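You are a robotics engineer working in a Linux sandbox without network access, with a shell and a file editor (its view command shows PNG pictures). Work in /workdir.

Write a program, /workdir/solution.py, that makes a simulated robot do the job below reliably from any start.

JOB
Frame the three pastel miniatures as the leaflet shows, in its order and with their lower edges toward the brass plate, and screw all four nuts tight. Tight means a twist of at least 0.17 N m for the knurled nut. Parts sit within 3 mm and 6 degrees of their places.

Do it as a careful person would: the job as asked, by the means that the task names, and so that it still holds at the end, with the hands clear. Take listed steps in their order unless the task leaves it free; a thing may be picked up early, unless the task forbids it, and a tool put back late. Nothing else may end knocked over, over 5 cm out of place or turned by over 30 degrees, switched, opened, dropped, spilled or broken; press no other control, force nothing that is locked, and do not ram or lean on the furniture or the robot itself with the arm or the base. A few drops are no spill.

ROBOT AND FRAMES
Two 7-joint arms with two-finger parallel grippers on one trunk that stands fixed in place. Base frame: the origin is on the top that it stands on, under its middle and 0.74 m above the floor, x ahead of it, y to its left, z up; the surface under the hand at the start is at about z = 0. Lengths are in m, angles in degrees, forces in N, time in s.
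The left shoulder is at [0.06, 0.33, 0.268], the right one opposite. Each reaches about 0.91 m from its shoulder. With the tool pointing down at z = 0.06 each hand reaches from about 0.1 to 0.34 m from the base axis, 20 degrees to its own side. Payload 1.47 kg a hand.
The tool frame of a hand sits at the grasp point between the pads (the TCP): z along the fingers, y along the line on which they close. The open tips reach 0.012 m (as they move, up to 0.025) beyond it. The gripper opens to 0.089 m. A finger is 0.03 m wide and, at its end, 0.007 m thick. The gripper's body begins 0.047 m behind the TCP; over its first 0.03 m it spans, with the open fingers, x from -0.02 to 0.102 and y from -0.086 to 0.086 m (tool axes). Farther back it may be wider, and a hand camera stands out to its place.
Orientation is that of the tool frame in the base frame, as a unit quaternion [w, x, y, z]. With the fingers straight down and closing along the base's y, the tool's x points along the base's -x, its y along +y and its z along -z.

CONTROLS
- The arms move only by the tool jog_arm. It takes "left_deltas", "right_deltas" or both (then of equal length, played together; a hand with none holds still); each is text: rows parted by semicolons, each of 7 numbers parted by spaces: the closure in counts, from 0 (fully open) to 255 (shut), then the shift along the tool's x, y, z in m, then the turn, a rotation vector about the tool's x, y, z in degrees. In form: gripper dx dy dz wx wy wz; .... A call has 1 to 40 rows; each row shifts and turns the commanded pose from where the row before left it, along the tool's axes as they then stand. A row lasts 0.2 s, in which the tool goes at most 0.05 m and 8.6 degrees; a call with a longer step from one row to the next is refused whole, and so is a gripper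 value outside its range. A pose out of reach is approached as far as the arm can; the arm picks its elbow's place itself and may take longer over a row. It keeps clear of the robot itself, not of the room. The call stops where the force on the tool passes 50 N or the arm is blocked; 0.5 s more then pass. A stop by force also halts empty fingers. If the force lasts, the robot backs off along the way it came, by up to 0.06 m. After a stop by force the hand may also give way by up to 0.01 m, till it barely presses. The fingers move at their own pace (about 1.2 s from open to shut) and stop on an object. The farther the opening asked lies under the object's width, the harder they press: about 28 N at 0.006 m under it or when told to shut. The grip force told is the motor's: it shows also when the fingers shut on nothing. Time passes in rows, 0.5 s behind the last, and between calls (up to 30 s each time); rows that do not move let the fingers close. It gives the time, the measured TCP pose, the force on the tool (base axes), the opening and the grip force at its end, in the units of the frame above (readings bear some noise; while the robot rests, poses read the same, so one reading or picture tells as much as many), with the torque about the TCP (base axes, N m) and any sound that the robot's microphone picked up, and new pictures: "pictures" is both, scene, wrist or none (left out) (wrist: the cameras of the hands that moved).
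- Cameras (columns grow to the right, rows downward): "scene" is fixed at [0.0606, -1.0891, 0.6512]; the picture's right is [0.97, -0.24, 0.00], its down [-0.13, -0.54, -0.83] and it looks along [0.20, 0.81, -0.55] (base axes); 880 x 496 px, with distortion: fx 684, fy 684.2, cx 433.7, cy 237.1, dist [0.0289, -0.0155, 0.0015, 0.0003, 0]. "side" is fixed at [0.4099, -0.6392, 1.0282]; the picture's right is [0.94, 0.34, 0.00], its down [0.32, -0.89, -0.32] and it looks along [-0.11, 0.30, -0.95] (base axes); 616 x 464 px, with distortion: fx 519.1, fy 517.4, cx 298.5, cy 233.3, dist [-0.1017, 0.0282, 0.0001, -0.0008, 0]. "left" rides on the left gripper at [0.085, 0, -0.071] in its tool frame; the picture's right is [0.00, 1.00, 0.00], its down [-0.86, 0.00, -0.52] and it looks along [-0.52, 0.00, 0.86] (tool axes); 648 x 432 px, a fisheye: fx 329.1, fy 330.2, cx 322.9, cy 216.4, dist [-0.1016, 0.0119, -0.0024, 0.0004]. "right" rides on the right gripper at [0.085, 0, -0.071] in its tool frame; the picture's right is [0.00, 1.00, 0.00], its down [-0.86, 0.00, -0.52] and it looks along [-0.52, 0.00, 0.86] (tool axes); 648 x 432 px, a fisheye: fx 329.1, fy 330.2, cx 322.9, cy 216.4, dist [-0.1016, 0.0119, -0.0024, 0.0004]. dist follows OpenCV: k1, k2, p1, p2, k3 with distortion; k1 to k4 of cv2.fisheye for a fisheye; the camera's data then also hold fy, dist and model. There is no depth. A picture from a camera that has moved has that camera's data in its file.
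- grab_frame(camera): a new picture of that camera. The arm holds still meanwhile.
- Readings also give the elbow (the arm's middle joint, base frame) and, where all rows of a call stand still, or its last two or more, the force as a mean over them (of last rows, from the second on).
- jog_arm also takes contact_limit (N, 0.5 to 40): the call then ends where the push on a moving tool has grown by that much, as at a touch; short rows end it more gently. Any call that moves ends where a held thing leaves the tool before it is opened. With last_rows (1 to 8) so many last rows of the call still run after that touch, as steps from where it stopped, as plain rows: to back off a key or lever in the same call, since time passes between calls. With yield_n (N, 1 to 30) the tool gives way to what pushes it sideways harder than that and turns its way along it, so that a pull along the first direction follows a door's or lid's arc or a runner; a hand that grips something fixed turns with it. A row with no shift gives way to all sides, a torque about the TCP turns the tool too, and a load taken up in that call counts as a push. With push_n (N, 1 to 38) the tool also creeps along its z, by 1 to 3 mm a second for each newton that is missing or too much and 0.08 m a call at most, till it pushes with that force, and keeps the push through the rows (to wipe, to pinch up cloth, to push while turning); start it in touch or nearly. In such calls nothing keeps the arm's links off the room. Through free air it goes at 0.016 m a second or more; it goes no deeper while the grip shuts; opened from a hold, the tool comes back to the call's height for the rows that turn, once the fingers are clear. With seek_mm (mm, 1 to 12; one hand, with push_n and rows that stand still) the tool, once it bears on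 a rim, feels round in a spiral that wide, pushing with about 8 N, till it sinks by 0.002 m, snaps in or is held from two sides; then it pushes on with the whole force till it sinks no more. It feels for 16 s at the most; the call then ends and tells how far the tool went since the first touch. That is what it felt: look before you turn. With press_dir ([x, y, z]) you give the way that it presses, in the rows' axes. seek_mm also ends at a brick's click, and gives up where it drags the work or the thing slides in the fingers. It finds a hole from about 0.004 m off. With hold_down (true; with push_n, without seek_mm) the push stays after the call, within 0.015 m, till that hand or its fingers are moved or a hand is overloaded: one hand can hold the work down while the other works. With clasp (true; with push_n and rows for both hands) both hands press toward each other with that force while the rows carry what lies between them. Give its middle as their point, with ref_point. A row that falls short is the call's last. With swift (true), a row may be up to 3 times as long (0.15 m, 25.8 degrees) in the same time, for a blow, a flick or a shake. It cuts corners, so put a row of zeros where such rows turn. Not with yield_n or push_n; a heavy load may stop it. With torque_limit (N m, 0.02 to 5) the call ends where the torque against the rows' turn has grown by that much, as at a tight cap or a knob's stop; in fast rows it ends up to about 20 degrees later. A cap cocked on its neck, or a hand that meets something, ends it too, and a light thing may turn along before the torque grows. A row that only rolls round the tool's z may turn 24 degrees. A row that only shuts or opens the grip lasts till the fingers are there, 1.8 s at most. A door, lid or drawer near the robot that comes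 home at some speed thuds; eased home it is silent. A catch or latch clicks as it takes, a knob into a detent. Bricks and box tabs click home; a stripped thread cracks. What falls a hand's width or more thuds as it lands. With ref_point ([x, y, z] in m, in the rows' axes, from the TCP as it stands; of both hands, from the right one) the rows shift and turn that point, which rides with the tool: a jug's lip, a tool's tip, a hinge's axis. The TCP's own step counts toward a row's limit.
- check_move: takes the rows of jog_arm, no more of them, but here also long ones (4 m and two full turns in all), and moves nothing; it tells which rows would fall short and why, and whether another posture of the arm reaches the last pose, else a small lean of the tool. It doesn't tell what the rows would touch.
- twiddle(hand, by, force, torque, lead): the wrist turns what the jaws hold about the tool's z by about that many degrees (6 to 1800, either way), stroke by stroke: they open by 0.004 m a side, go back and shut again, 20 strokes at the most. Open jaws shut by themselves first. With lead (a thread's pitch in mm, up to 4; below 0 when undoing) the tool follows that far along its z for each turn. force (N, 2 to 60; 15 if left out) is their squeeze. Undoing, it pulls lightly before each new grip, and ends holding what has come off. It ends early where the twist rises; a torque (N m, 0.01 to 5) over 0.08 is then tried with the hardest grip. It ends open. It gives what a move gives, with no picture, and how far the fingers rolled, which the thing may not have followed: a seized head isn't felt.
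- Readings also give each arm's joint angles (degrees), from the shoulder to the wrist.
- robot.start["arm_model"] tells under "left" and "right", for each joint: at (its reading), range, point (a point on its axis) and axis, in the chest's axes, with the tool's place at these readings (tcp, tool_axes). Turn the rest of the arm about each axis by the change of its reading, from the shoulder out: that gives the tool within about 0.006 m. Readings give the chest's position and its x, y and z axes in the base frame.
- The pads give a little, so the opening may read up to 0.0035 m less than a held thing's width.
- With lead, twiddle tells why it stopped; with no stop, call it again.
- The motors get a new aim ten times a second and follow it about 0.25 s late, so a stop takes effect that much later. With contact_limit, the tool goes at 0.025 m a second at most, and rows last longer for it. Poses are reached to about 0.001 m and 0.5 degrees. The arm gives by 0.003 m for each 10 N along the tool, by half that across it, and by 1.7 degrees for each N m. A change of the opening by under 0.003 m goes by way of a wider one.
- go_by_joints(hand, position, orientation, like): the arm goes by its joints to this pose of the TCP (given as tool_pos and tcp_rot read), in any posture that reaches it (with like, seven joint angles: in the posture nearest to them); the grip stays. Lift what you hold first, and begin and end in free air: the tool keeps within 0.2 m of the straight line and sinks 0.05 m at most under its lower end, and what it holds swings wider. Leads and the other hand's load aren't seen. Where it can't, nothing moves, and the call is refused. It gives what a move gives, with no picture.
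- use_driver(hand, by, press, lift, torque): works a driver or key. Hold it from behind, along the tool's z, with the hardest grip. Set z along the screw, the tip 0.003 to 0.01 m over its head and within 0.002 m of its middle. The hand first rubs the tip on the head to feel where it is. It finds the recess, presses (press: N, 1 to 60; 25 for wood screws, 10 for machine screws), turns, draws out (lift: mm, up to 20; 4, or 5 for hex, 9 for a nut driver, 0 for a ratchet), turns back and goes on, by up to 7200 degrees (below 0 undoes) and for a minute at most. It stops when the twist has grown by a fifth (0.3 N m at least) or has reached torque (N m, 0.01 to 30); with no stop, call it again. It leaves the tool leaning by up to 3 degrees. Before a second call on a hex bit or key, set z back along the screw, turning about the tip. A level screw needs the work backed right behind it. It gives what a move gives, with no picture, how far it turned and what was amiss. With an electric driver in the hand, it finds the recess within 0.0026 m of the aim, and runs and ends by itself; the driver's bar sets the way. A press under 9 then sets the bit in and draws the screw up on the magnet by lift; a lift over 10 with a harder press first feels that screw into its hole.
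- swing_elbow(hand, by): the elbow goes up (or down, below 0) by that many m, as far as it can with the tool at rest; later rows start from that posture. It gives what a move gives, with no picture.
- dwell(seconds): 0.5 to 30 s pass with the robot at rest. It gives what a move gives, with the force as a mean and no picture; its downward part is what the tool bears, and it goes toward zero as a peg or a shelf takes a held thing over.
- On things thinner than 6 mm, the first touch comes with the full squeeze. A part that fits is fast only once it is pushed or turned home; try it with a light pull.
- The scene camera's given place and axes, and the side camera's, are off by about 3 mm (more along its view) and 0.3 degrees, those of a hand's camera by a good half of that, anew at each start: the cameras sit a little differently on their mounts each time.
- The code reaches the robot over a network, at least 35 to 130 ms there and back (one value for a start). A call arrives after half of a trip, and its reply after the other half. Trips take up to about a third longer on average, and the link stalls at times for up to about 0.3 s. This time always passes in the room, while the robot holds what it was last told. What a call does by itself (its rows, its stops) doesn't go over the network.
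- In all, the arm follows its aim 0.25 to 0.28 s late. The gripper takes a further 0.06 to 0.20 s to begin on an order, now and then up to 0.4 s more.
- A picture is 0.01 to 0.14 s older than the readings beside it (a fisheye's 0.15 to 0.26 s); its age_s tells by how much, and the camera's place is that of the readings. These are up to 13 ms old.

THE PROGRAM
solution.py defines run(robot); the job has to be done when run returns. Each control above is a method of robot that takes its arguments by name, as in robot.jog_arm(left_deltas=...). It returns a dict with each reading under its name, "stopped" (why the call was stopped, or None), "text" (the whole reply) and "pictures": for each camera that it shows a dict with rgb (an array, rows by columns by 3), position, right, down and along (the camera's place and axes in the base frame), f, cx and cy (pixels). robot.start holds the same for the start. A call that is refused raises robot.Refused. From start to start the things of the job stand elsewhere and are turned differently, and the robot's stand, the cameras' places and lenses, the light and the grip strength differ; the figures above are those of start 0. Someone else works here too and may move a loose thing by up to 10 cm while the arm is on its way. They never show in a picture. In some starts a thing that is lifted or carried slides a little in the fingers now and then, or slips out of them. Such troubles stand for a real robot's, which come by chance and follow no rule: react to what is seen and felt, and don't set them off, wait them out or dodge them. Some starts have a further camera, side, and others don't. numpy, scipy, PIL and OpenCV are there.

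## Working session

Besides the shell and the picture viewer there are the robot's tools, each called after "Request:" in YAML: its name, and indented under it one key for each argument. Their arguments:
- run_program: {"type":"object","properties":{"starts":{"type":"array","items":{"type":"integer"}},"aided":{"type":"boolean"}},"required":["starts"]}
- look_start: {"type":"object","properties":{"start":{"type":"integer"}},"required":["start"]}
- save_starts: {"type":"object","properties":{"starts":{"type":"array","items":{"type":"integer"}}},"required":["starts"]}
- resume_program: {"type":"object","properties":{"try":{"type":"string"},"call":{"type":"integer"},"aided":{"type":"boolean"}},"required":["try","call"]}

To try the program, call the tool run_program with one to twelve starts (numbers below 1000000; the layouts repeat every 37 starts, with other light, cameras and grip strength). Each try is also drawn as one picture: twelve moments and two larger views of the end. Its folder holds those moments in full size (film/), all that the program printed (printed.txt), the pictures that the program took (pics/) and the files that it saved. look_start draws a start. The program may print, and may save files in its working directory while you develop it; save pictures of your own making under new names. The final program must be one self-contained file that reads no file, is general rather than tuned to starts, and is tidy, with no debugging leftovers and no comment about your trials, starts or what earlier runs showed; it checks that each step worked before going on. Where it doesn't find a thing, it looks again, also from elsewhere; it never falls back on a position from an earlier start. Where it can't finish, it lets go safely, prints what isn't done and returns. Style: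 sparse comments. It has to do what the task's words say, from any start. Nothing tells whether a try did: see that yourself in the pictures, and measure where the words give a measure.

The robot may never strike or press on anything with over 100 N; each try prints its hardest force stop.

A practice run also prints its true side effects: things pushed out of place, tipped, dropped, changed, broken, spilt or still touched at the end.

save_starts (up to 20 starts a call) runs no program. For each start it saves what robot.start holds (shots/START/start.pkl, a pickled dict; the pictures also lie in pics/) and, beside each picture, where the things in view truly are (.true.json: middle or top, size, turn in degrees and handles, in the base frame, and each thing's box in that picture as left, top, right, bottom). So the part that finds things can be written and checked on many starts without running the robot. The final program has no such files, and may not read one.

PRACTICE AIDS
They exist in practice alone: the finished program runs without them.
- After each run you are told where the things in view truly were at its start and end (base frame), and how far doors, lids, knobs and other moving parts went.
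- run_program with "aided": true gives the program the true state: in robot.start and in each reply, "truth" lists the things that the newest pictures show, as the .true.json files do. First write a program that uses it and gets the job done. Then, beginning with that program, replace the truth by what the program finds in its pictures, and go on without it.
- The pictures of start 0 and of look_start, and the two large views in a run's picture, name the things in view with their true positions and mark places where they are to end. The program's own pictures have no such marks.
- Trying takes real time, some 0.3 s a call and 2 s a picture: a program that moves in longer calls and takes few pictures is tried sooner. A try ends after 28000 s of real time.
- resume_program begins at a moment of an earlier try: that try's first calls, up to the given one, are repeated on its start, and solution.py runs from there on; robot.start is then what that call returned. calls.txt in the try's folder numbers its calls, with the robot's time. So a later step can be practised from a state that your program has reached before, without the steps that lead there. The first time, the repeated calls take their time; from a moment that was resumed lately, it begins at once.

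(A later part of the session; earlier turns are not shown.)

```bash
cd /workdir && cat dev/p9_job.py; ls runs/047_start237788 runs/047_start237788/pics | head -130; sed -n 130,257p runs/047_start237788/calls.txt | cut -c1-120 | tr '\n' ';'
```

```text
# ---------------------------------------------------------------- the pane

class EdgeGrip:
    """Holds the pane by its near edge, one finger under it, skewed so that the wrist keeps clear of the robot.

    The lower finger's deeper side crosses that edge at x, with its tip in by depth."""
    WIDE, SHUT = 0.056, SIZE["pane"][2]

    def __init__(self, skew, side, x, depth):
        self.side, self.x, self.depth = side, x, depth
        ahead = rot(Z, -skew) @ Y
        self.R = from_axes(np.cross(-side * Z, ahead), -side * Z, ahead)
        self.T = self.tool(np.eye(4), 0, self.SHUT, depth)

    @classmethod
    def planned(cls, skew, shift):
        side, slant = np.sign(skew), np.radians(skew)
        return cls(skew, side, shift - side * 0.015 / np.cos(slant), 0.021 + 0.015 * abs(np.tan(slant)))

    def as_held(self, hold):
        tool = inv(hold)
        tip = apply(tool, [-0.015, 0, reach(self.SHUT)])
        depth = (tip[1] + SIZE["pane"][1] / 2) / tool[1, 2]
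        return EdgeGrip(90 - heading(tool[:3, 2]), self.side, tip[0] - depth * tool[0, 2], depth)

    def tool(self, pane, dip, opening, depth):
        edge = pose([self.x, -SIZE["pane"][1] / 2, -self.SHUT], rot(np.cross(Z, self.R[:, 2]), dip) @ self.R)
        return pane @ edge @ pose([0.015, -self.side * opening / 2, depth - reach(opening)])

    def path(self, pane, hinge, keys):
        """Tool poses and openings through keys of the pane's tilt, the fingers' dip, opening and depth."""
        keys = np.array(keys, float)
        steps = [np.linspace(a, b, 2 + int(np.max(np.abs(b - a) / [1.5, 2, 0.004, 0.002])))[1:]
                 for a, b in zip(keys, keys[1:])]
        return [(self.tool(tipped(pane, hinge, tilt), dip, opening, depth), opening)
                for tilt, dip, opening, depth in np.vstack([keys[:1], *steps])]

    def lift(self, pane):
        return self.path(pane, 0.035, [(0, 26, self.WIDE, self.depth), (5, 17, self.WIDE, self.depth),
                                       (15, 0, self.WIDE, self.depth), (15, 0, 0.012, self.depth)])

    def taking(self, pane):
        outside, lift = self.tool(pane, 26, self.WIDE, -0.012), self.lift(pane)
        return [raised(outside, 0.04), outside, lift[0][0], lift[-1][0], raised(lift[-1][0], 0.08)]

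    def putting(self, seat):
        down = self.lowering(seat)
        return [over_studs(seat, 0.06) @ self.T, down[0][0], down[-1][0], backed(down[-1][0], 0.04)]

    def sweep(self, pane, seat):
        """The room that the hand needs low down: at the rests and, with some to spare, at the frame."""
        down = self.lowering(seat)[::2] + [(self.putting(seat)[-1], self.WIDE)]
        return np.vstack([placed(T, hand_balls(self.WIDE)) for T in self.taking(pane)[1:3]]
                         + [placed(T, hand_balls(opening)) + [0, 0, 0, 0.003] for T, opening in down])

    def lowering(self, seat):
        return self.path(seat, 0.058, [(TILT, 0, self.SHUT, self.depth), (TILT, 6, 0.016, self.depth),
                                       (TILT - 0.5, 14, 0.036, self.depth - 0.004), (8, 20, 0.052, 0.016),
                                       (0, 27, 0.052, 0.009)])


TILT = 12
PANE_SEAT = pose([0, 0, SIZE["bar"][2] + SIZE["pane"][2]])


def tipped(pane, hinge, tilt):
    """The pane with its near edge raised about a line on its underside."""
    return pane @ turned_about([0, hinge, -SIZE["pane"][2]], X, -tilt)


def over_studs(seat, height):
    """The tipped pane with its far holes straight over their studs."""
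    T, hole = tipped(seat, 0.058, TILT), [0, STUDS[1, 1], -SIZE["pane"][2] / 2]
    return shifted(T, (apply(seat, hole) - apply(T, hole)) * [1, 1, 0] + height * Z)


class Framer(Handler):
    pane_home = None

    def in_the_way(self, balls):
        return [p for p in self.loose() if room_to_boxes(balls, [p.box()]) < 0.004]

    def pane_way(self, hand, grip, T):
        """The poses on which the hand can carry the pane, which lies at T, to the studs, and a mark for their room."""
        space, wide = self.space(hand, self.pane, *self.loose(), alone=True), hand_balls(grip.WIDE)
        take, put = grip.taking(T), grip.putting(self.frame @ PANE_SEAT)
        first = space.posture(take, wide) if min(space.tool_room(at, wide) for at in take[1:3]) > 0.002 else None
        found = first is not None and space.carry(space.follow(first, take)[-1], take[-1], put,
                                                  loaded_shape("pane", grip.SHUT, inv(grip.T)))
        if not found:
            return None, 0
        path, last = found
        links = np.vstack([hand.chain.balls(q)[1] for q in space.follow(last, put)])
        crowding = max(0, 0.04 - room_to_balls(links, self.other(hand).chain.hub))
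        return path, (min(space.ease(first, take), space.ease(last, put), 0.025) - 0.3 * crowding - 0.0005 * len(path)
                      - 0.012 * len(self.in_the_way(grip.sweep(T, self.frame @ PANE_SEAT))))

    def pane_plans(self):
        """Hand, grip, the pane as it faces them and the way, the roomiest first; the nearer hand had better watch."""
        plans = []
        for shift in (0, 0.012, -0.012, 0.025, -0.025, 0.006, -0.006, 0.018, -0.018):
            for hand, turn, skew in itertools.product(self.hands, (0, 180), (10, 20, 28, 35, -10, -20, -28, -35)):
                grip, T = EdgeGrip.planned(skew, shift), self.pane.T @ pose(R=rot(Z, turn))
                path, mark = self.pane_way(hand, grip, T)
                mark -= abs(skew) / 9000 + abs(shift) / 20 + 0.003 * (hand is self.main)
                plans += [(mark, hand, grip, T, path)] if path else []
            plans.sort(key=lambda plan: -plan[0])
            while plans and plans[0][0] > 0.008:
                yield plans.pop(0)[1:]
        yield from (plan[1:] for plan in plans)

    def reach_for_pane(self):
        """Brings a hand before the pane, for a grip that the robot can keep all the way, if possible with ease."""
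        seat = self.frame @ PANE_SEAT
        for spare in (0.006, 0):
            for hand, grip, T, path in self.pane_plans():
                self.kept_free, take = grip.sweep(T, seat), grip.taking(T)
                if self.in_the_way(self.kept_free):
                    raise Trouble("a loose part has to be moved out of the hand's way")
                self.park(self.other(hand))
                hand.open(grip.WIDE)
                put = grip.putting(seat @ pose([0, -spare, -spare / 2]))
                if self.go(hand, *take) and hand.reaches(take[1:] + path + put[1:3]):
                    return hand, grip, T
        raise Trouble("no hand can take the pane to the frame")

    def measure_pane(self):
        pane, views = self.pane, []
        for point in apply(pane.T, [[0, 0, 0], [0.08, 0, 0], [-0.08, 0, 0]]):
            hand = self.by_reach(point)[0]
            self.park(self.other(hand))
            views += filter(None, [self.look_at(hand, point, 0.2)])
        self.notice(views, pane.middle, 0.22)
        if not self.find_pane(views) and not self.find_pane(self.look_round(pane.middle)):
            raise Trouble("the pane is not to be seen")

    def slide_pane(self, to):
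        """Pushes the pane along its rests till its middle lies this far from theirs."""
        x, now, _ = apply(inv(self.stand), self.pane.middle)
        side = np.sign(now - to)
        for hand, yaw in itertools.product(self.by_reach(self.pane.middle), (0, 180)) if abs(now - to) > 0.008 else ():
            start, end = (self.stand @ pose([x, y + 0.068 * side, reach(self.SHUT) - 0.009], downward(yaw))
                          for y in (now + 0.012 * side, to))
            roomy = self.space(hand, alone=True).tool_room(start, hand_balls(self.SHUT)) > 0.002
            if roomy and self.push(hand, start, end):
                self.pane.T = shifted(self.pane.T, (to - now) * self.stand[:3, 1])
                return self.measure_pane()

    def take_pane(self):
        pane = self.pane
        self.look_round(apply(self.frame, -0.11 * Y))
        self.measure_pane()
        self.slide_pane(0)
        hand, grip, self.pane_home = self.reach_for_pane()
        _, outside, under, _, top = grip.taking(self.pane_home)
        hand.move(raised(outside, -0.003))
        if hand.feel(raised(under, -0.003), 4) > 0.002:
            raise Trouble("the finger met something on its way under the pane")
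        hand.follow(grip.lift(self.pane_home))
        hand.open(0, rows=3)
        if not hand.holds:
            raise Trouble("the fingers did not close on the pane")
        hand.load, hand.hold, hand.grip, pane.T = pane, inv(grip.T) @ pose([0, 0.008, 0]), grip, None
        hand.move(top, step=0.012)
        return hand

    def fit_pane(self, views, guess):
        """Finds the pane by those of its edges that show against plain ground; also how much of its far edge shows."""
        frame = np.vstack([rectangle(0, 0, 0.1312, 0.0612, z)[:, 0] for z in (-0.015, 0)]
                          + [rectangle(0, 0, 0.129, 0.059, SIZE["bar"][2])[:, 0]])
        rim = [point + np.array([[0.008], [-0.008]]) * along + np.array([[[0.003]], [[-0.003]]]) * out
               for point, along, out in BOARD_EDGES]
        solids = [apply(self.frame, frame)] + [apply(self.board, patch.reshape(-1, 3)) for patch in rim]
        views, best = [view.without(solids) for view in views], (guess, 0.0, 0.0)
        for off in sorted(itertools.product((0, 1, -1), (0, 1, -1, 2, -2), (0, 1, -1)), key=np.linalg.norm):
            start = guess @ pose([0.006 * off[0], 0.006 * off[1], 0], rot(Z, 3 * off[2]))
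            T, support = fit(views, start, pane_outline, veiled_inside, [0.01, 0.01, 0.002, 1.5, 1, 5], (12, 6, 3),
                             faint=0.04)
            far = fit(views, T, far_edge_outline, veiled_inside, np.zeros(6), (3,), faint=0.04)[1]
            best = max(best, (T, support, far), key=lambda found: found[1] + found[2] - 25 * gap(found[0], guess)[0])
            if min(best[1:]) > 0.7:
                break
        return best

    def watch_pane(self, hand):
        """The other hand measures the held pane and the frame in the same pictures, from over each far corner.

        Tells whether it finds the pane where it was thought to be."""
        T, watcher, views = hand.pose @ hand.hold, self.other(hand), []
        for side in sorted((1, -1), key=lambda side: np.linalg.norm(apply(T, side * X) - watcher.aim[:3, 3])):
            corner = apply(T, [[0.13 * side, 0.06, 0], [0.13 * side, 0.02, 0], [0.09 * side, 0.06, 0]])
            tries = (self.look_from(watcher, apply(self.frame, [x * side, 0.015, 0.18]), corner)
                     for x in (0.085, 0.04, 0, -0.04))
            views += itertools.islice(filter(None, tries), 1)
        self.check_frame(views)
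        T, support, far = self.fit_pane(views, T)
        if support < 0.45:
            return False
        # A far edge that does not show lies over the frame, so the pane is nearer than it was thought to be.
        before, hand.hold = hand.hold, inv(hand.pose) @ T @ pose([0, -0.006 * (far < 0.25), 0])
        return gap(before, hand.hold)[0] < 0.003

    def hook_pane(self, hand, seat):
        """Lets the far holes down on their studs; tells whether both went on."""
        hand.rest()
        hand.move(over_studs(seat, 0.015) @ inv(hand.hold))
        free = hand.strain()
        for _ in range(4):
            short = hand.feel(over_studs(seat, 0.001) @ inv(hand.hold), 4)
            push = hand.strain() - free
            if push[2] > 2.5 or abs(push[3:] @ seat[:3, 1]) > 0.22:
                return False
            if short < 0.001:
                return True
        return False

    def lay_pane(self, hand):
        pane, grip = hand.load, hand.grip
        self.carry(hand, *grip.putting(self.frame @ PANE_SEAT))
        hand.move(over_studs(self.frame @ PANE_SEAT, 0.028) @ inv(hand.hold), step=0.015)
        self.watch_pane(hand)
        for aside in (0 * X, 0 * X, -X, X, -Y, Y, -2 * X, 2 * X, -2 * Y, 2 * Y):
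            for height in (0.017, 0.021, 0.025):
                hand.move(over_studs(self.frame @ PANE_SEAT, height) @ inv(hand.hold), step=0.015)
                if self.watch_pane(hand):
                    break
            self.try_park(self.other(hand))
            seat = self.frame @ PANE_SEAT @ pose(0.001 * aside)
            if self.hook_pane(hand, seat):
                break
        else:
            raise Trouble("the pane does not go onto the studs")
        hand.load, pane.T = None, seat
        hand.follow(grip.as_held(hand.hold).lowering(seat))
        self.withdraw(hand)

    def mount_pane(self):
        if not self.covers("frame", self.frame, self.pane.middle, 0):
            self.lay_pane(self.take_pane())
        self.park(self.other(self.main))
        if abs(self.touch(self.main, PANE_SEAT[:3, 3], 5)) > 0.0025:
            raise Trouble("the pane does not lie on the bars")
        self.pane.seat = PANE_SEAT

    def put_pane_back(self, hand):
        grip = hand.grip.as_held(hand.hold)
        _, outside, _, lifted, top = grip.taking(self.pane_home)
        self.carry(hand, top, lifted)
        hand.move(lifted, step=0.012)
        hand.load, self.pane.T = None, self.pane_home
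        hand.follow(grip.lift(self.pane_home)[::-1] + [(raised(outside, -0.003), grip.WIDE)])

    def withdraw(self, hand):
        """Backs the empty hand out from between the parts, and up."""
        hand.rest()
        if hand.holds:
            hand.open(hand.read("opening") + 0.012, rows=2)
        if hand.pose[2, 3] < 0.1:
            with contextlib.suppress(Trouble):
                hand.move(backed(hand.aim, 0.024), step=0.01)
            hand.move(raised(hand.aim, 0.045), step=0.015)

    def empty_hands(self):
        for hand in self.hands:
            with contextlib.suppress(Trouble):
                if hand.load is self.pane:
                    hand.move(raised(hand.aim, max(0.001, 0.1 - hand.aim[2, 3])), step=0.012)
                    self.try_park(self.other(hand))
                    self.put_pane_back(hand)
                elif hand.load:
                    hand.move(self.above(hand.load, hand.aim @ hand.hold) @ inv(hand.hold), step=0.012)
                    self.lay_down(hand)
            with contextlib.suppress(Trouble):
                if hand.load:
                    hand.feel(raised(hand.aim, -0.12), 3)
            with contextlib.suppress(Trouble):
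                if hand.load:
                    self.let_go(hand, 0.012)
                self.withdraw(hand)

    def mount(self, part):
        if part is self.pane:
            return self.mount_pane()
        for seat in self.seats(part) if part.kind == "nut" and tilt_of(part.T) < 15 else ():
            if part.seat is None and np.linalg.norm((part.middle - seat[:3, 3])[:2]) < 0.003:
                self.start_nut(part, inv(self.frame) @ seat)
        if part.seat is not None:
            return self.retighten(part)
        if self.pane.seat is None and self.covers("pane", self.pane.T, part.middle, 0.03) and not any(self.picks(part)):
            self.slide_pane(-0.025 * np.sign(apply(inv(self.stand), part.middle)[1]))
        hand, direct = self.take(part)
        if not direct or part.name != self.undone()[0]:
            self.lay_down(hand)
            self.recover(part)
        elif part.kind == "nut":
            self.screw_on(hand)
        else:
            self.insert(hand)

    def recover(self, part):
        """Frees the hands, forgets the part and looks for it afresh."""
        self.empty_hands()
        if part in self.loose():
            self.parts.remove(part)
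            with contextlib.suppress(Trouble):
                self.look_round(part.middle)

    def undone(self):
        """The names of the parts that are not yet in place, in the leaflet's order."""
        done = collections.Counter(p.name for p in self.seated() if p.kind != "nut" or p.tight)
        return [name for name, count in NEEDED.items() for _ in range(count - done[name])]

    def next_part(self, name):
        """The part that is due, or one that first has to make room for it."""
        if name == "pane":
            return next(iter(self.in_the_way(self.kept_free)), self.pane)
        part = next((p for p in self.seated() if p.kind == "nut" and not p.tight), None) or self.find(name)
        if part.seat is not None or any(self.picks(part)):
            self.kept_free = MAST
            return part
        self.kept_free = part.balls() + [0, 0, 0, 0.04]
        return next((p for p in self.in_the_way(self.kept_free) if p is not part and any(self.picks(p))), part)

    def assemble(self):
        tries, searches = collections.Counter(), collections.Counter()
        while self.undone():
            name, left, part = self.undone()[0], len(self.undone()), None
            tries[left] += 1
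            if tries[left] > 24 or searches[left] > 1:
                raise Trouble(f"the {name} could not be put in")
            try:
                part = self.next_part(name)
                self.visits.append(part.middle)
                self.mount(part)
            except Trouble as trouble:
                print(f"Setback: {trouble}.")
                searches[left] += part is None
                self.recover(part)


def run(robot):
    framer = Framer(robot)
    try:
        framer.survey()
        framer.assemble()
    except Exception as trouble:
        print(f"Stopped: {trouble}. Not done: {', '.join(framer.undone())}.")
        framer.empty_hands()
    for hand in framer.hands if framer.board is not None else ():
        framer.try_park(hand)
runs/047_start237788:
calls.txt
film
film.png
pics
printed.txt
solution.py

runs/047_start237788/pics:
000_left.json
000_left.png
000_right.json
000_right.png
000_scene.json
000_scene.png
000_side.json
000_side.png
006_left.json
006_left.png
010_left.json
010_left.png
013_left.json
013_left.png
017_left.json
017_left.png
020_left.json
020_left.png
024_left.json
024_left.png
027_left.json
027_left.png
034_right.json
034_right.png
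038_right.json
038_right.png
041_right.json
041_right.png
045_right.json
045_right.png
048_right.json
048_right.png
052_right.json
052_right.png
055_right.json
055_right.png
059_right.json
059_right.png
067_right.json
067_right.png
070_right.json
070_right.png
075_right.json
075_right.png
084_right.json
084_right.png
087_right.json
087_right.png
098_right.json
098_right.png
104_right.json
104_right.png
108_right.json
108_right.png
112_right.json
112_right.png
121_right.json
121_right.png
124_right.json
124_right.png
136_right.json
136_right.png
142_right.json
142_right.png
145_right.json
145_right.png
149_right.json
149_right.png
161_right.json
161_right.png
164_right.json
164_right.png
168_right.json
168_right.png
172_right.json
172_right.png
175_right.json
175_right.png
178_right.json
178_right.png
182_right.json
182_right.png
185_right.json
185_right.png
188_right.json
188_right.png
194_left.json
194_left.png
197_left.json
197_left.png
203_right.json
203_right.png
206_right.json
206_right.png
209_right.json
209_right.png
215_left.json
215_left.png
218_left.json
218_left.png
226_right.json
226_right.png
229_right.json
229_right.png
232_right.json
232_right.png
236_right.json
236_right.png
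239_right.json
239_right.png
242_right.json
242_right.png
245_right.json
245_right.png
248_right.json
248_right.png
252_right.json
252_right.png
255_right.json
255_right.png
258_right.json
130 176.9 s jog_arm;131 178.1 s dwell;132 179.2 s dwell;133 180.4 s go_by_joints;134 181.6 s dwell;135 181.7 s grab_frame;136 184.6 s go_by_joints;137 185.7 s dwell;138 185.9 s grab_frame;139 188.5 s go_by_joints;140 189.6 s dwell;141 189.8 s grab_frame;142 199.3 s go_by_joints;143 200.4 s dwell;144 200.5 s grab_frame;145 203.5 s go_by_joints;146 204.6 s dwell;147 204.7 s grab_frame;148 207.4 s go_by_joints;149 208.5 s dwell;150 208.6 s grab_frame;151 217.3 s go_by_joints;152 218.4 s dwell;153 218.6 s grab_frame;154 221.2 s go_by_joints;155 222.3 s dwell;156 222.4 s grab_frame;157 223.8 s go_by_joints;158 224.9 s dwell;159 225.1 s grab_frame;160 235.7 s go_by_joints;161 238.6 s go_by_joints;162 240.7 s go_by_joints;163 241.8 s dwell;164 242.0 s grab_frame;165 243.2 s go_by_joints;166 244.3 s dwell;167 244.4 s grab_frame;168 246.8 s go_by_joints;169 249.8 s go_by_joints;170 251.9 s go_by_joints;171 253.0 s dwell;172 253.2 s grab_frame;173 255.7 s go_by_joints;174 256.8 s dwell;175 257.0 s grab_frame;176 259.0 s go_by_joints;177 260.2 s dwell;178 260.3 s grab_frame;179 264.6 s go_by_joints;180 266.6 s go_by_joints;181 269.1 s go_by_joints;182 270.3 s dwell;183 270.4 s grab_frame;184 272.4 s go_by_joints;185 273.5 s dwell;186 273.6 s grab_frame;187 276.2 s go_by_joints;188 278.1 s go_by_joints;189 279.8 s go_by_joints;190 281.4 s go_by_joints;191 283.8 s go_by_joints;192 285.0 s dwell;193 285.1 s grab_frame;194 287.3 s go_by_joints;195 288.4 s dwell;196 288.6 s grab_frame;197 290.9 s go_by_joints;198 292.0 s dwell;199 292.1 s grab_frame;200 299.1 s go_by_joints;201 300.3 s dwell;202 300.4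 s grab_frame;203 301.9 s go_by_joints;204 303.0 s dwell;205 303.1 s grab_frame;206 304.8 s go_by_joints;207 305.9 s dwell;208 306.1 s grab_frame;209 308.5 s go_by_joints;210 309.6 s dwell;211 309.8 s grab_frame;212 311.0 s go_by_joints;213 312.1 s dwell;214 312.3 s grab_frame;215 313.9 s go_by_joints;216 315.1 s dwell;217 315.2 s grab_frame;218 316.9 s go_by_joints;219 318.1 s dwell;220 318.2 s grab_frame;221 319.4 s go_by_joints;222 320.5 s dwell;223 320.6 s grab_frame;224 321.9 s go_by_joints;225 323.1 s dwell;226 323.2 s grab_frame;227 338.1 s go_by_joints;228 339.7 s go_by_joints;229 340.8 s dwell;230 340.9 s grab_frame;231 344.3 s go_by_joints;232 345.5 s dwell;233 345.6 s grab_frame;234 347.3 s go_by_joints;235 348.4 s dwell;236 348.5 s grab_frame;237 352.6 s go_by_joints;238 354.4 s go_by_joints;239 355.5 s dwell;240 355.6 s grab_frame;241 357.7 s go_by_joints;242 360.1 s go_by_joints;243 391.2 s go_by_joints;244 392.9 s go_by_joints;245 395.2 s go_by_joints;246 396.2 s go_by_joints;247 397.4 s dwell;248 397.5 s grab_frame;249 399.7 s go_by_joints;250 400.8 s dwell;251 401.0 s grab_frame;252 417.8 s dwell;253 418.9 s dwell;254 435.9 s dwell;255 437.0 s dwell;256 438.2 s dwell;257 439.3 s dwell;
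```

```bash
cd /workdir && grep -h "slipped" runs/*/printed.txt | sed 's/.*Setback: //' | sort | uniq -c; grep -l "sunset slipped\|birch slipped\|moonlight slipped" runs/*/printed.txt | wc -l; ls runs | wc -l; cat dev/p5_parts.py; cat dev/mk.sh; cat dev/drops.py | head -80
```

```text
      1     raise Trouble(f"the {name} slipped out of the fingers")
      1 <run_path>.Trouble: the nut slipped out of the fingers
     18 Trying again: the bar slipped out of the fingers.
     11 Trying again: the birch slipped out of the fingers.
      9 Trying again: the moonlight slipped out of the fingers.
     33 Trying again: the nut slipped out of the fingers.
      1 Trying again: the pane slipped out of the fingers.
      6 Trying again: the sunset slipped out of the fingers.
      1 the bar slipped out of the fingers.
      2 the birch slipped out of the fingers.
      1 the moonlight slipped out of the fingers.
      5 the nut slipped out of the fingers.
      1 the sunset slipped out of the fingers.
21
127


# ---------------------------------------------------------------- finding the loose parts
# Redness, yellowness and lightness against the grey board, in bands from a miniature's upper edge to its lower.
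LOOKS = {"sunset": [[0.21, 0.24, 0.26, 0.26, 0.21, -0.12, -0.17, -0.10, 0.10, 0.11],
                    [-0.08, 0.02, 0.14, 0.25, 0.28, -0.19, -0.22, -0.07, 0.22, 0.23],
                    [0.26, 0.30, 0.31, 0.33, 0.31, -0.01, 0.01, 0.10, 0.29, 0.29]],
         "birch": [[0.19, 0.18, 0.20, 0.20, 0.13, 0.03, 0.03, 0.24, 0.30, 0.38],
                   [0.57, 0.59, 0.63, 0.60, 0.40, 0.18, 0.14, 0.37, 0.45, 0.56],
                   [0.16, 0.18, 0.18, 0.16, 0.09, -0.01, -0.07, 0.00, -0.03, -0.16]],
         "moonlight": [[-0.24, -0.24, -0.21, -0.24, -0.25, -0.26, -0.36, -0.23, -0.28, -0.39],
                       [-0.55, -0.56, -0.50, -0.56, -0.59, -0.59, -0.56, -0.33, -0.42, -0.58],
                       [-0.45, -0.44, -0.36, -0.47, -0.50, -0.49, -0.28, 0.02, -0.10, -0.30]]}
CELL, GRAIN = 0.002, 0.0005


def kind_of(name):
    return "miniature" if name in ORDER else name


def tints(rgb):
    r, g, b = np.moveaxis(np.log(rgb + 6), -1, 0)
    return np.stack([r - g, (r + g) / 2 - b, (r + g + b) / 3], -1)


def clarity(view, points):
    """How well the view shows these points of a level surface; 1 is just enough."""
    way = view.eye - points
    distance = np.linalg.norm(way, axis=-1)
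    inside = np.minimum(cv2.distanceTransform(view.usable, cv2.DIST_L2, 3) / 20, 1)
    return (way[..., 2] / distance) ** 6 / distance ** 4 / 3 * view.sample(view.project(points), inside)


def chart(views, ground):
    """The tints on a grid of points as the views together show them, and the clarity there."""
    weights = [clarity(view, ground) for view in views]
    total = sum(weights) + 1e-9
    rgb = sum(view.sample(view.project(ground)) * weight[..., None] for view, weight in zip(views, weights))
    return tints(rgb / total[..., None]).astype(np.float32), total


def edges_by_heading(image, shown):
    """For every fifth degree, how plainly the chart's tint changes that way at each cell, from 0 to 1."""
    inner = cv2.erode(shown.astype(np.uint8), np.ones((3, 3), np.uint8))[..., None]
    x, y = (cv2.Sobel(image / np.float32([0.08, 0.13, 0.2]), -1, dx, 1 - dx, scale=0.25) * inner for dx in (0, 1))
    xx, xy, yy = (x * x).sum(2), (x * y).sum(2), (y * y).sum(2)
    edges = {}
    for yaw in range(0, 180, 5):
        c, s = np.float32(rot(Z, yaw)[:2, 0])
        across = np.clip(c * c * xx + 2 * c * s * xy + s * s * yy, 0, xx + yy)
        plain = np.clip(np.sqrt(across) - 1.2 * np.sqrt(xx + yy - across), 0, 1)
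        edges[yaw] = cv2.dilate(plain, np.ones((2, 2), np.uint8), anchor=(0, 0))
    return edges


def gathered(image, offsets):
    """At each cell, the image's mean over these offsets from it."""
    cells = np.round(offsets[:, :2] / CELL - 0.5).astype(int)
    pad = np.abs(cells).max()
    padded, (n, m) = np.pad(image, pad), image.shape
    return sum(padded[i:i + n, j:j + m] for i, j in cells + pad) / len(cells)


def peaks(score, least, most):
    tops = np.argwhere((score > least) & (score == cv2.dilate(score, np.ones((5, 5), np.uint8))))
    kept = []
    for at in sorted(map(tuple, tops), key=lambda at: -score[at]):
        if len(kept) < most and all(np.hypot(*np.subtract(at, other)) * CELL > 0.018 for other in kept):
            kept.append(at)
    return kept


def spot_boxes(kind, edges, image):
    """Cells and yaws at which the chart shows the outline of a miniature, a bar or the pane."""
    half, scores, light = np.array(SIZE[kind][:2]) / 2, [], image[..., 2]
    pits = np.clip((cv2.blur(light, (9, 9)) - cv2.blur(light, (2, 2), anchor=(0, 0))) / 0.3, 0, 1)
    for yaw in edges:
        R, sides = rot(Z, yaw), []
        for a, b in ((0, 1), (1, 0)):
            line = np.linspace(-1, 1, int(half[b] / 0.004) + 2)[:, None] * (half[b] - 0.003) * R[:, b]
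            sides += [gathered(edges[(yaw + 90 * a) % 180], line + side * half[a] * R[:, a]) for side in (1, -1)]
        ends = gathered(pits, STUDS[:2, 1:] * R[:, 1]) if kind == "bar" else np.minimum(*sides[2:])
        scores.append((sum(sides) / 2 + np.minimum(*sides[:2]) + ends) / 4)
    return [(at, 5 * int(np.argmax([score[at] for score in scores]))) for at in peaks(np.max(scores, 0), 0.55, 7)]


def spot_nuts(edges, image, shown):
    """Cells at which the chart shows something small and round, or small and golden."""
    ring = np.array([rot(Z, yaw) @ X for yaw in range(0, 360, 20)])
    circular = sum(gathered(edges[20 * i % 180], 0.012 * ring[i:i + 1]) for i in range(18)) / 18
    gold = np.clip(image[..., 1] - 1.5 * np.abs(image[..., 0] - 0.1), 0, 0.7) * shown
    golden = cv2.blur(gold, (7, 7)) - np.max([gathered(gold, 0.023 * ring[i:i + 3]) for i in range(0, 18, 3)], 0)
    return [(at, 0) for at in peaks(np.float32((np.maximum(circular, 0.4 + golden) + 0.3 * golden) * shown), 0.65, 9)]


def best_views(views, point, most=3):
    ranked = sorted(((clarity(view, point[None])[0], i) for i, view in enumerate(views)), reverse=True)
    return [views[i] for clear, i in ranked[:most] if clear > 0.3]


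def hollowness(views, T):
    """How much darker a face is at T than round about it, in the view that faces it best; None if none does."""
    points = apply(T, np.vstack([circle(0, 0, 0, radius, 12)[:, 0] for radius in (0.0015, 0.0072)]))
    facing = [(unit(view.eye - T[:3, 3]) @ T[:3, 2], i) for i, view in enumerate(views)
              if view.shows(view.project(points)).all()]
    if not facing or max(facing)[0] < 0.3:
        return None
    view = views[max(facing)[1]]
    light = tints(view.sample(view.project(points)))[:, 2]
    return np.median(light[12:]) - light[:12].mean()


def flipped(kind, T):
    return T @ turned_about([0, 0, -SIZE[kind][2] / 2], X, 180)


def middle_of(kind, T):
    return apply(T, [0, 0, -SIZE[kind][2] / 2])


def name_picture(views, T, grey, pane):
    """Which miniature lies at T, if any: its name, and T with y toward its upper edge."""
    points = sheet(T @ pose([0, 0.0019, 0]), 0.022, 0.0361, 0.0038)[:, :-1]
    image, clear = chart(views, points)
    veiled = sum(clarity(view, points) * behind(view.eye, points.reshape(-1, 3), [pane]).reshape(clear.shape)
                 for view in views) / clear
    weight = (clear > 1e-6)[..., None] + 1e-9
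    seen = (clear > 1e-6).mean(0).reshape(10, 2).min(1) > 0.4
    if seen.sum() < 7:
        return None
    bands = ((np.dstack([image - grey, veiled]) * weight).sum(0) / weight.sum(0)).reshape(10, 2, 4).mean(1)[seen]
    veil = bands[:, 3:]
    # The pane pales what lies under it and the hand's shadow makes the lightness slope; neither must count.
    shading, matches = np.c_[np.vander(np.flatnonzero(seen), 2), veil * (np.ptp(veil) > 0.3)], []
    for name, turn in itertools.product(ORDER, (0, 180)):
        look = np.array(LOOKS[name]).T[::1 if turn else -1][seen] * (1 - 0.55 * veil) - 0.04 * veil * X
        a, b = ((c - shading @ np.linalg.pinv(shading) @ c * Z - c.mean(0) * [0.6, 0.6, 0]) / [0.06, 0.1, 0.2]
                for c in (look, bands[:, :3]))
        strength = np.clip((a * b).sum() / (a * a).sum(), 0.6, 1.4)
        matches.append((np.sqrt(np.mean((b / strength - a) ** 2)), name, turn))
    (mismatch, name, turn), (second, _, _) = sorted(matches)[:2]
    return (name, T @ pose(R=rot(Z, turn))) if mismatch < min(1.2, 0.7 * second) else None


def grain(view, T, margin=0):
    """The fine detail of a miniature's face as if seen from straight above, with a margin of so many cells."""
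    pixels = view.project(sheet(T, 0.025 + margin * GRAIN, 0.036 + margin * GRAIN, GRAIN))
    image, shown = np.log(view.sample(pixels) + 6), view.shows(pixels)[..., None].astype(np.float32)
    smooth = cv2.GaussianBlur(image * shown, (0, 0), 4) / (cv2.GaussianBlur(shown, (0, 0), 4)[..., None] + 1e-6)
    return np.clip(image - smooth, -0.25, 0.25) * shown


def match_face(view, T, face, motions):
    """Slides T, and tries these other motions of it, till the face seen earlier lies on the view's; also how well."""
    def slid(T, margin):
        likeness = cv2.matchTemplate(grain(view, T, margin), face, cv2.TM_CCORR_NORMED)
        likeness = cv2.resize(likeness, None, fx=5, fy=5, interpolation=cv2.INTER_CUBIC)
        at = np.unravel_index(likeness.argmax(), likeness.shape)
        return T @ pose([*((np.array(at) - 2) / 5 - margin) * GRAIN, 0]), float(likeness[at])

    steps = np.array(list(itertools.product((0, 1, -1), repeat=len(motions)))) @ motions
    best = max((slid(T @ twist(size * step), 32) for size in (1, 2) for step in steps), key=lambda found: found[1])
    for size in (0.5, 0.5, 0.25, 0.25, 0.12, 0.06):
        best = max((slid(best[0] @ twist(size * step), 8) for step in steps), key=lambda found: found[1])
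    return best


def is_brown(views, T, grey):
    points = sheet(T, 0.003, 0.051, 0.003).reshape(-1, 3)
    seen = np.vstack([tints(view.sample(view.project(points)))[view.shows(view.project(points))] for view in views])
    red, _, light = np.median(seen, 0) - grey if len(seen) else np.zeros(3)
    return red > 0.08 and light < red / 2


def is_golden(views, T, grey):
    points = middle_of("nut", T) + np.vstack([circle(0, 0, 0.004, r, 12)[:, 0] for r in (0.004, 0.008, 0.0105)])
    seen = [tints(view.sample(view.project(points)))[view.shows(view.project(points))] - grey for view in views]
    return any(np.percentile(t[:, 1] - t[:, 0] + 0.4 * np.maximum(t[:, 2], 0), 70) > 0.35 for t in seen if len(t))
cd /workdir/dev; cat p[0-9]_*.py dbg.py "$@" > ../solution.py; cd ..; python3 -m py_compile solution.py

import os as _os, zlib as _zlib
_rng = np.random.default_rng(_zlib.crc32(_os.getcwd().encode())); _DROPS = collections.Counter(); _MOST = {'miniature': 2, 'bar': 2, 'nut': 4}
_call1 = Hand.call
def _dropcall(self, control, **kw):
    key = self.side + '_deltas'
    if control == 'jog_arm' and self.load and set(kw) == {key} and _DROPS[self.load.kind] < _MOST.get(self.load.kind, 0):
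        rows = kw[key].split('; ')
        if _rng.random() < len(rows) * 0.03 and len(rows) > 3 and 'carry' in _where(8):
            i = min(36, _rng.integers(len(rows) // 3, len(rows) + 3)); _DROPS[self.load.kind] += 1
            c = int(rows[0].split()[0])
            rows = rows[:i] + ['%d 0 0 0 0 0 0' % max(0, c - 48)] * 2 + ['%d 0 0 0 0 0 0' % c] * 2
            say('INJECT drop', self.load.name, i, len(rows)); kw = {key: '; '.join(rows[:40])}
    return _call1(self, control, **kw)
Hand.call = _dropcall

def _odd(s):
    return [(t['name'][:3], (1000 * np.array(t['centre'])).round().astype(int).tolist(), t['tilt']) for t in _TRUTH.get('now', []) if t['name'].split()[0] in ORDER + ('spacer', 'knurled')
            and not any(p.T is not None and np.linalg.norm(p.middle - t['centre']) < 0.003 for p in s.parts)]
_wrap(Scout, 'look_round', after=lambda s, r, *a: say('  unknown', _odd(s)))
```

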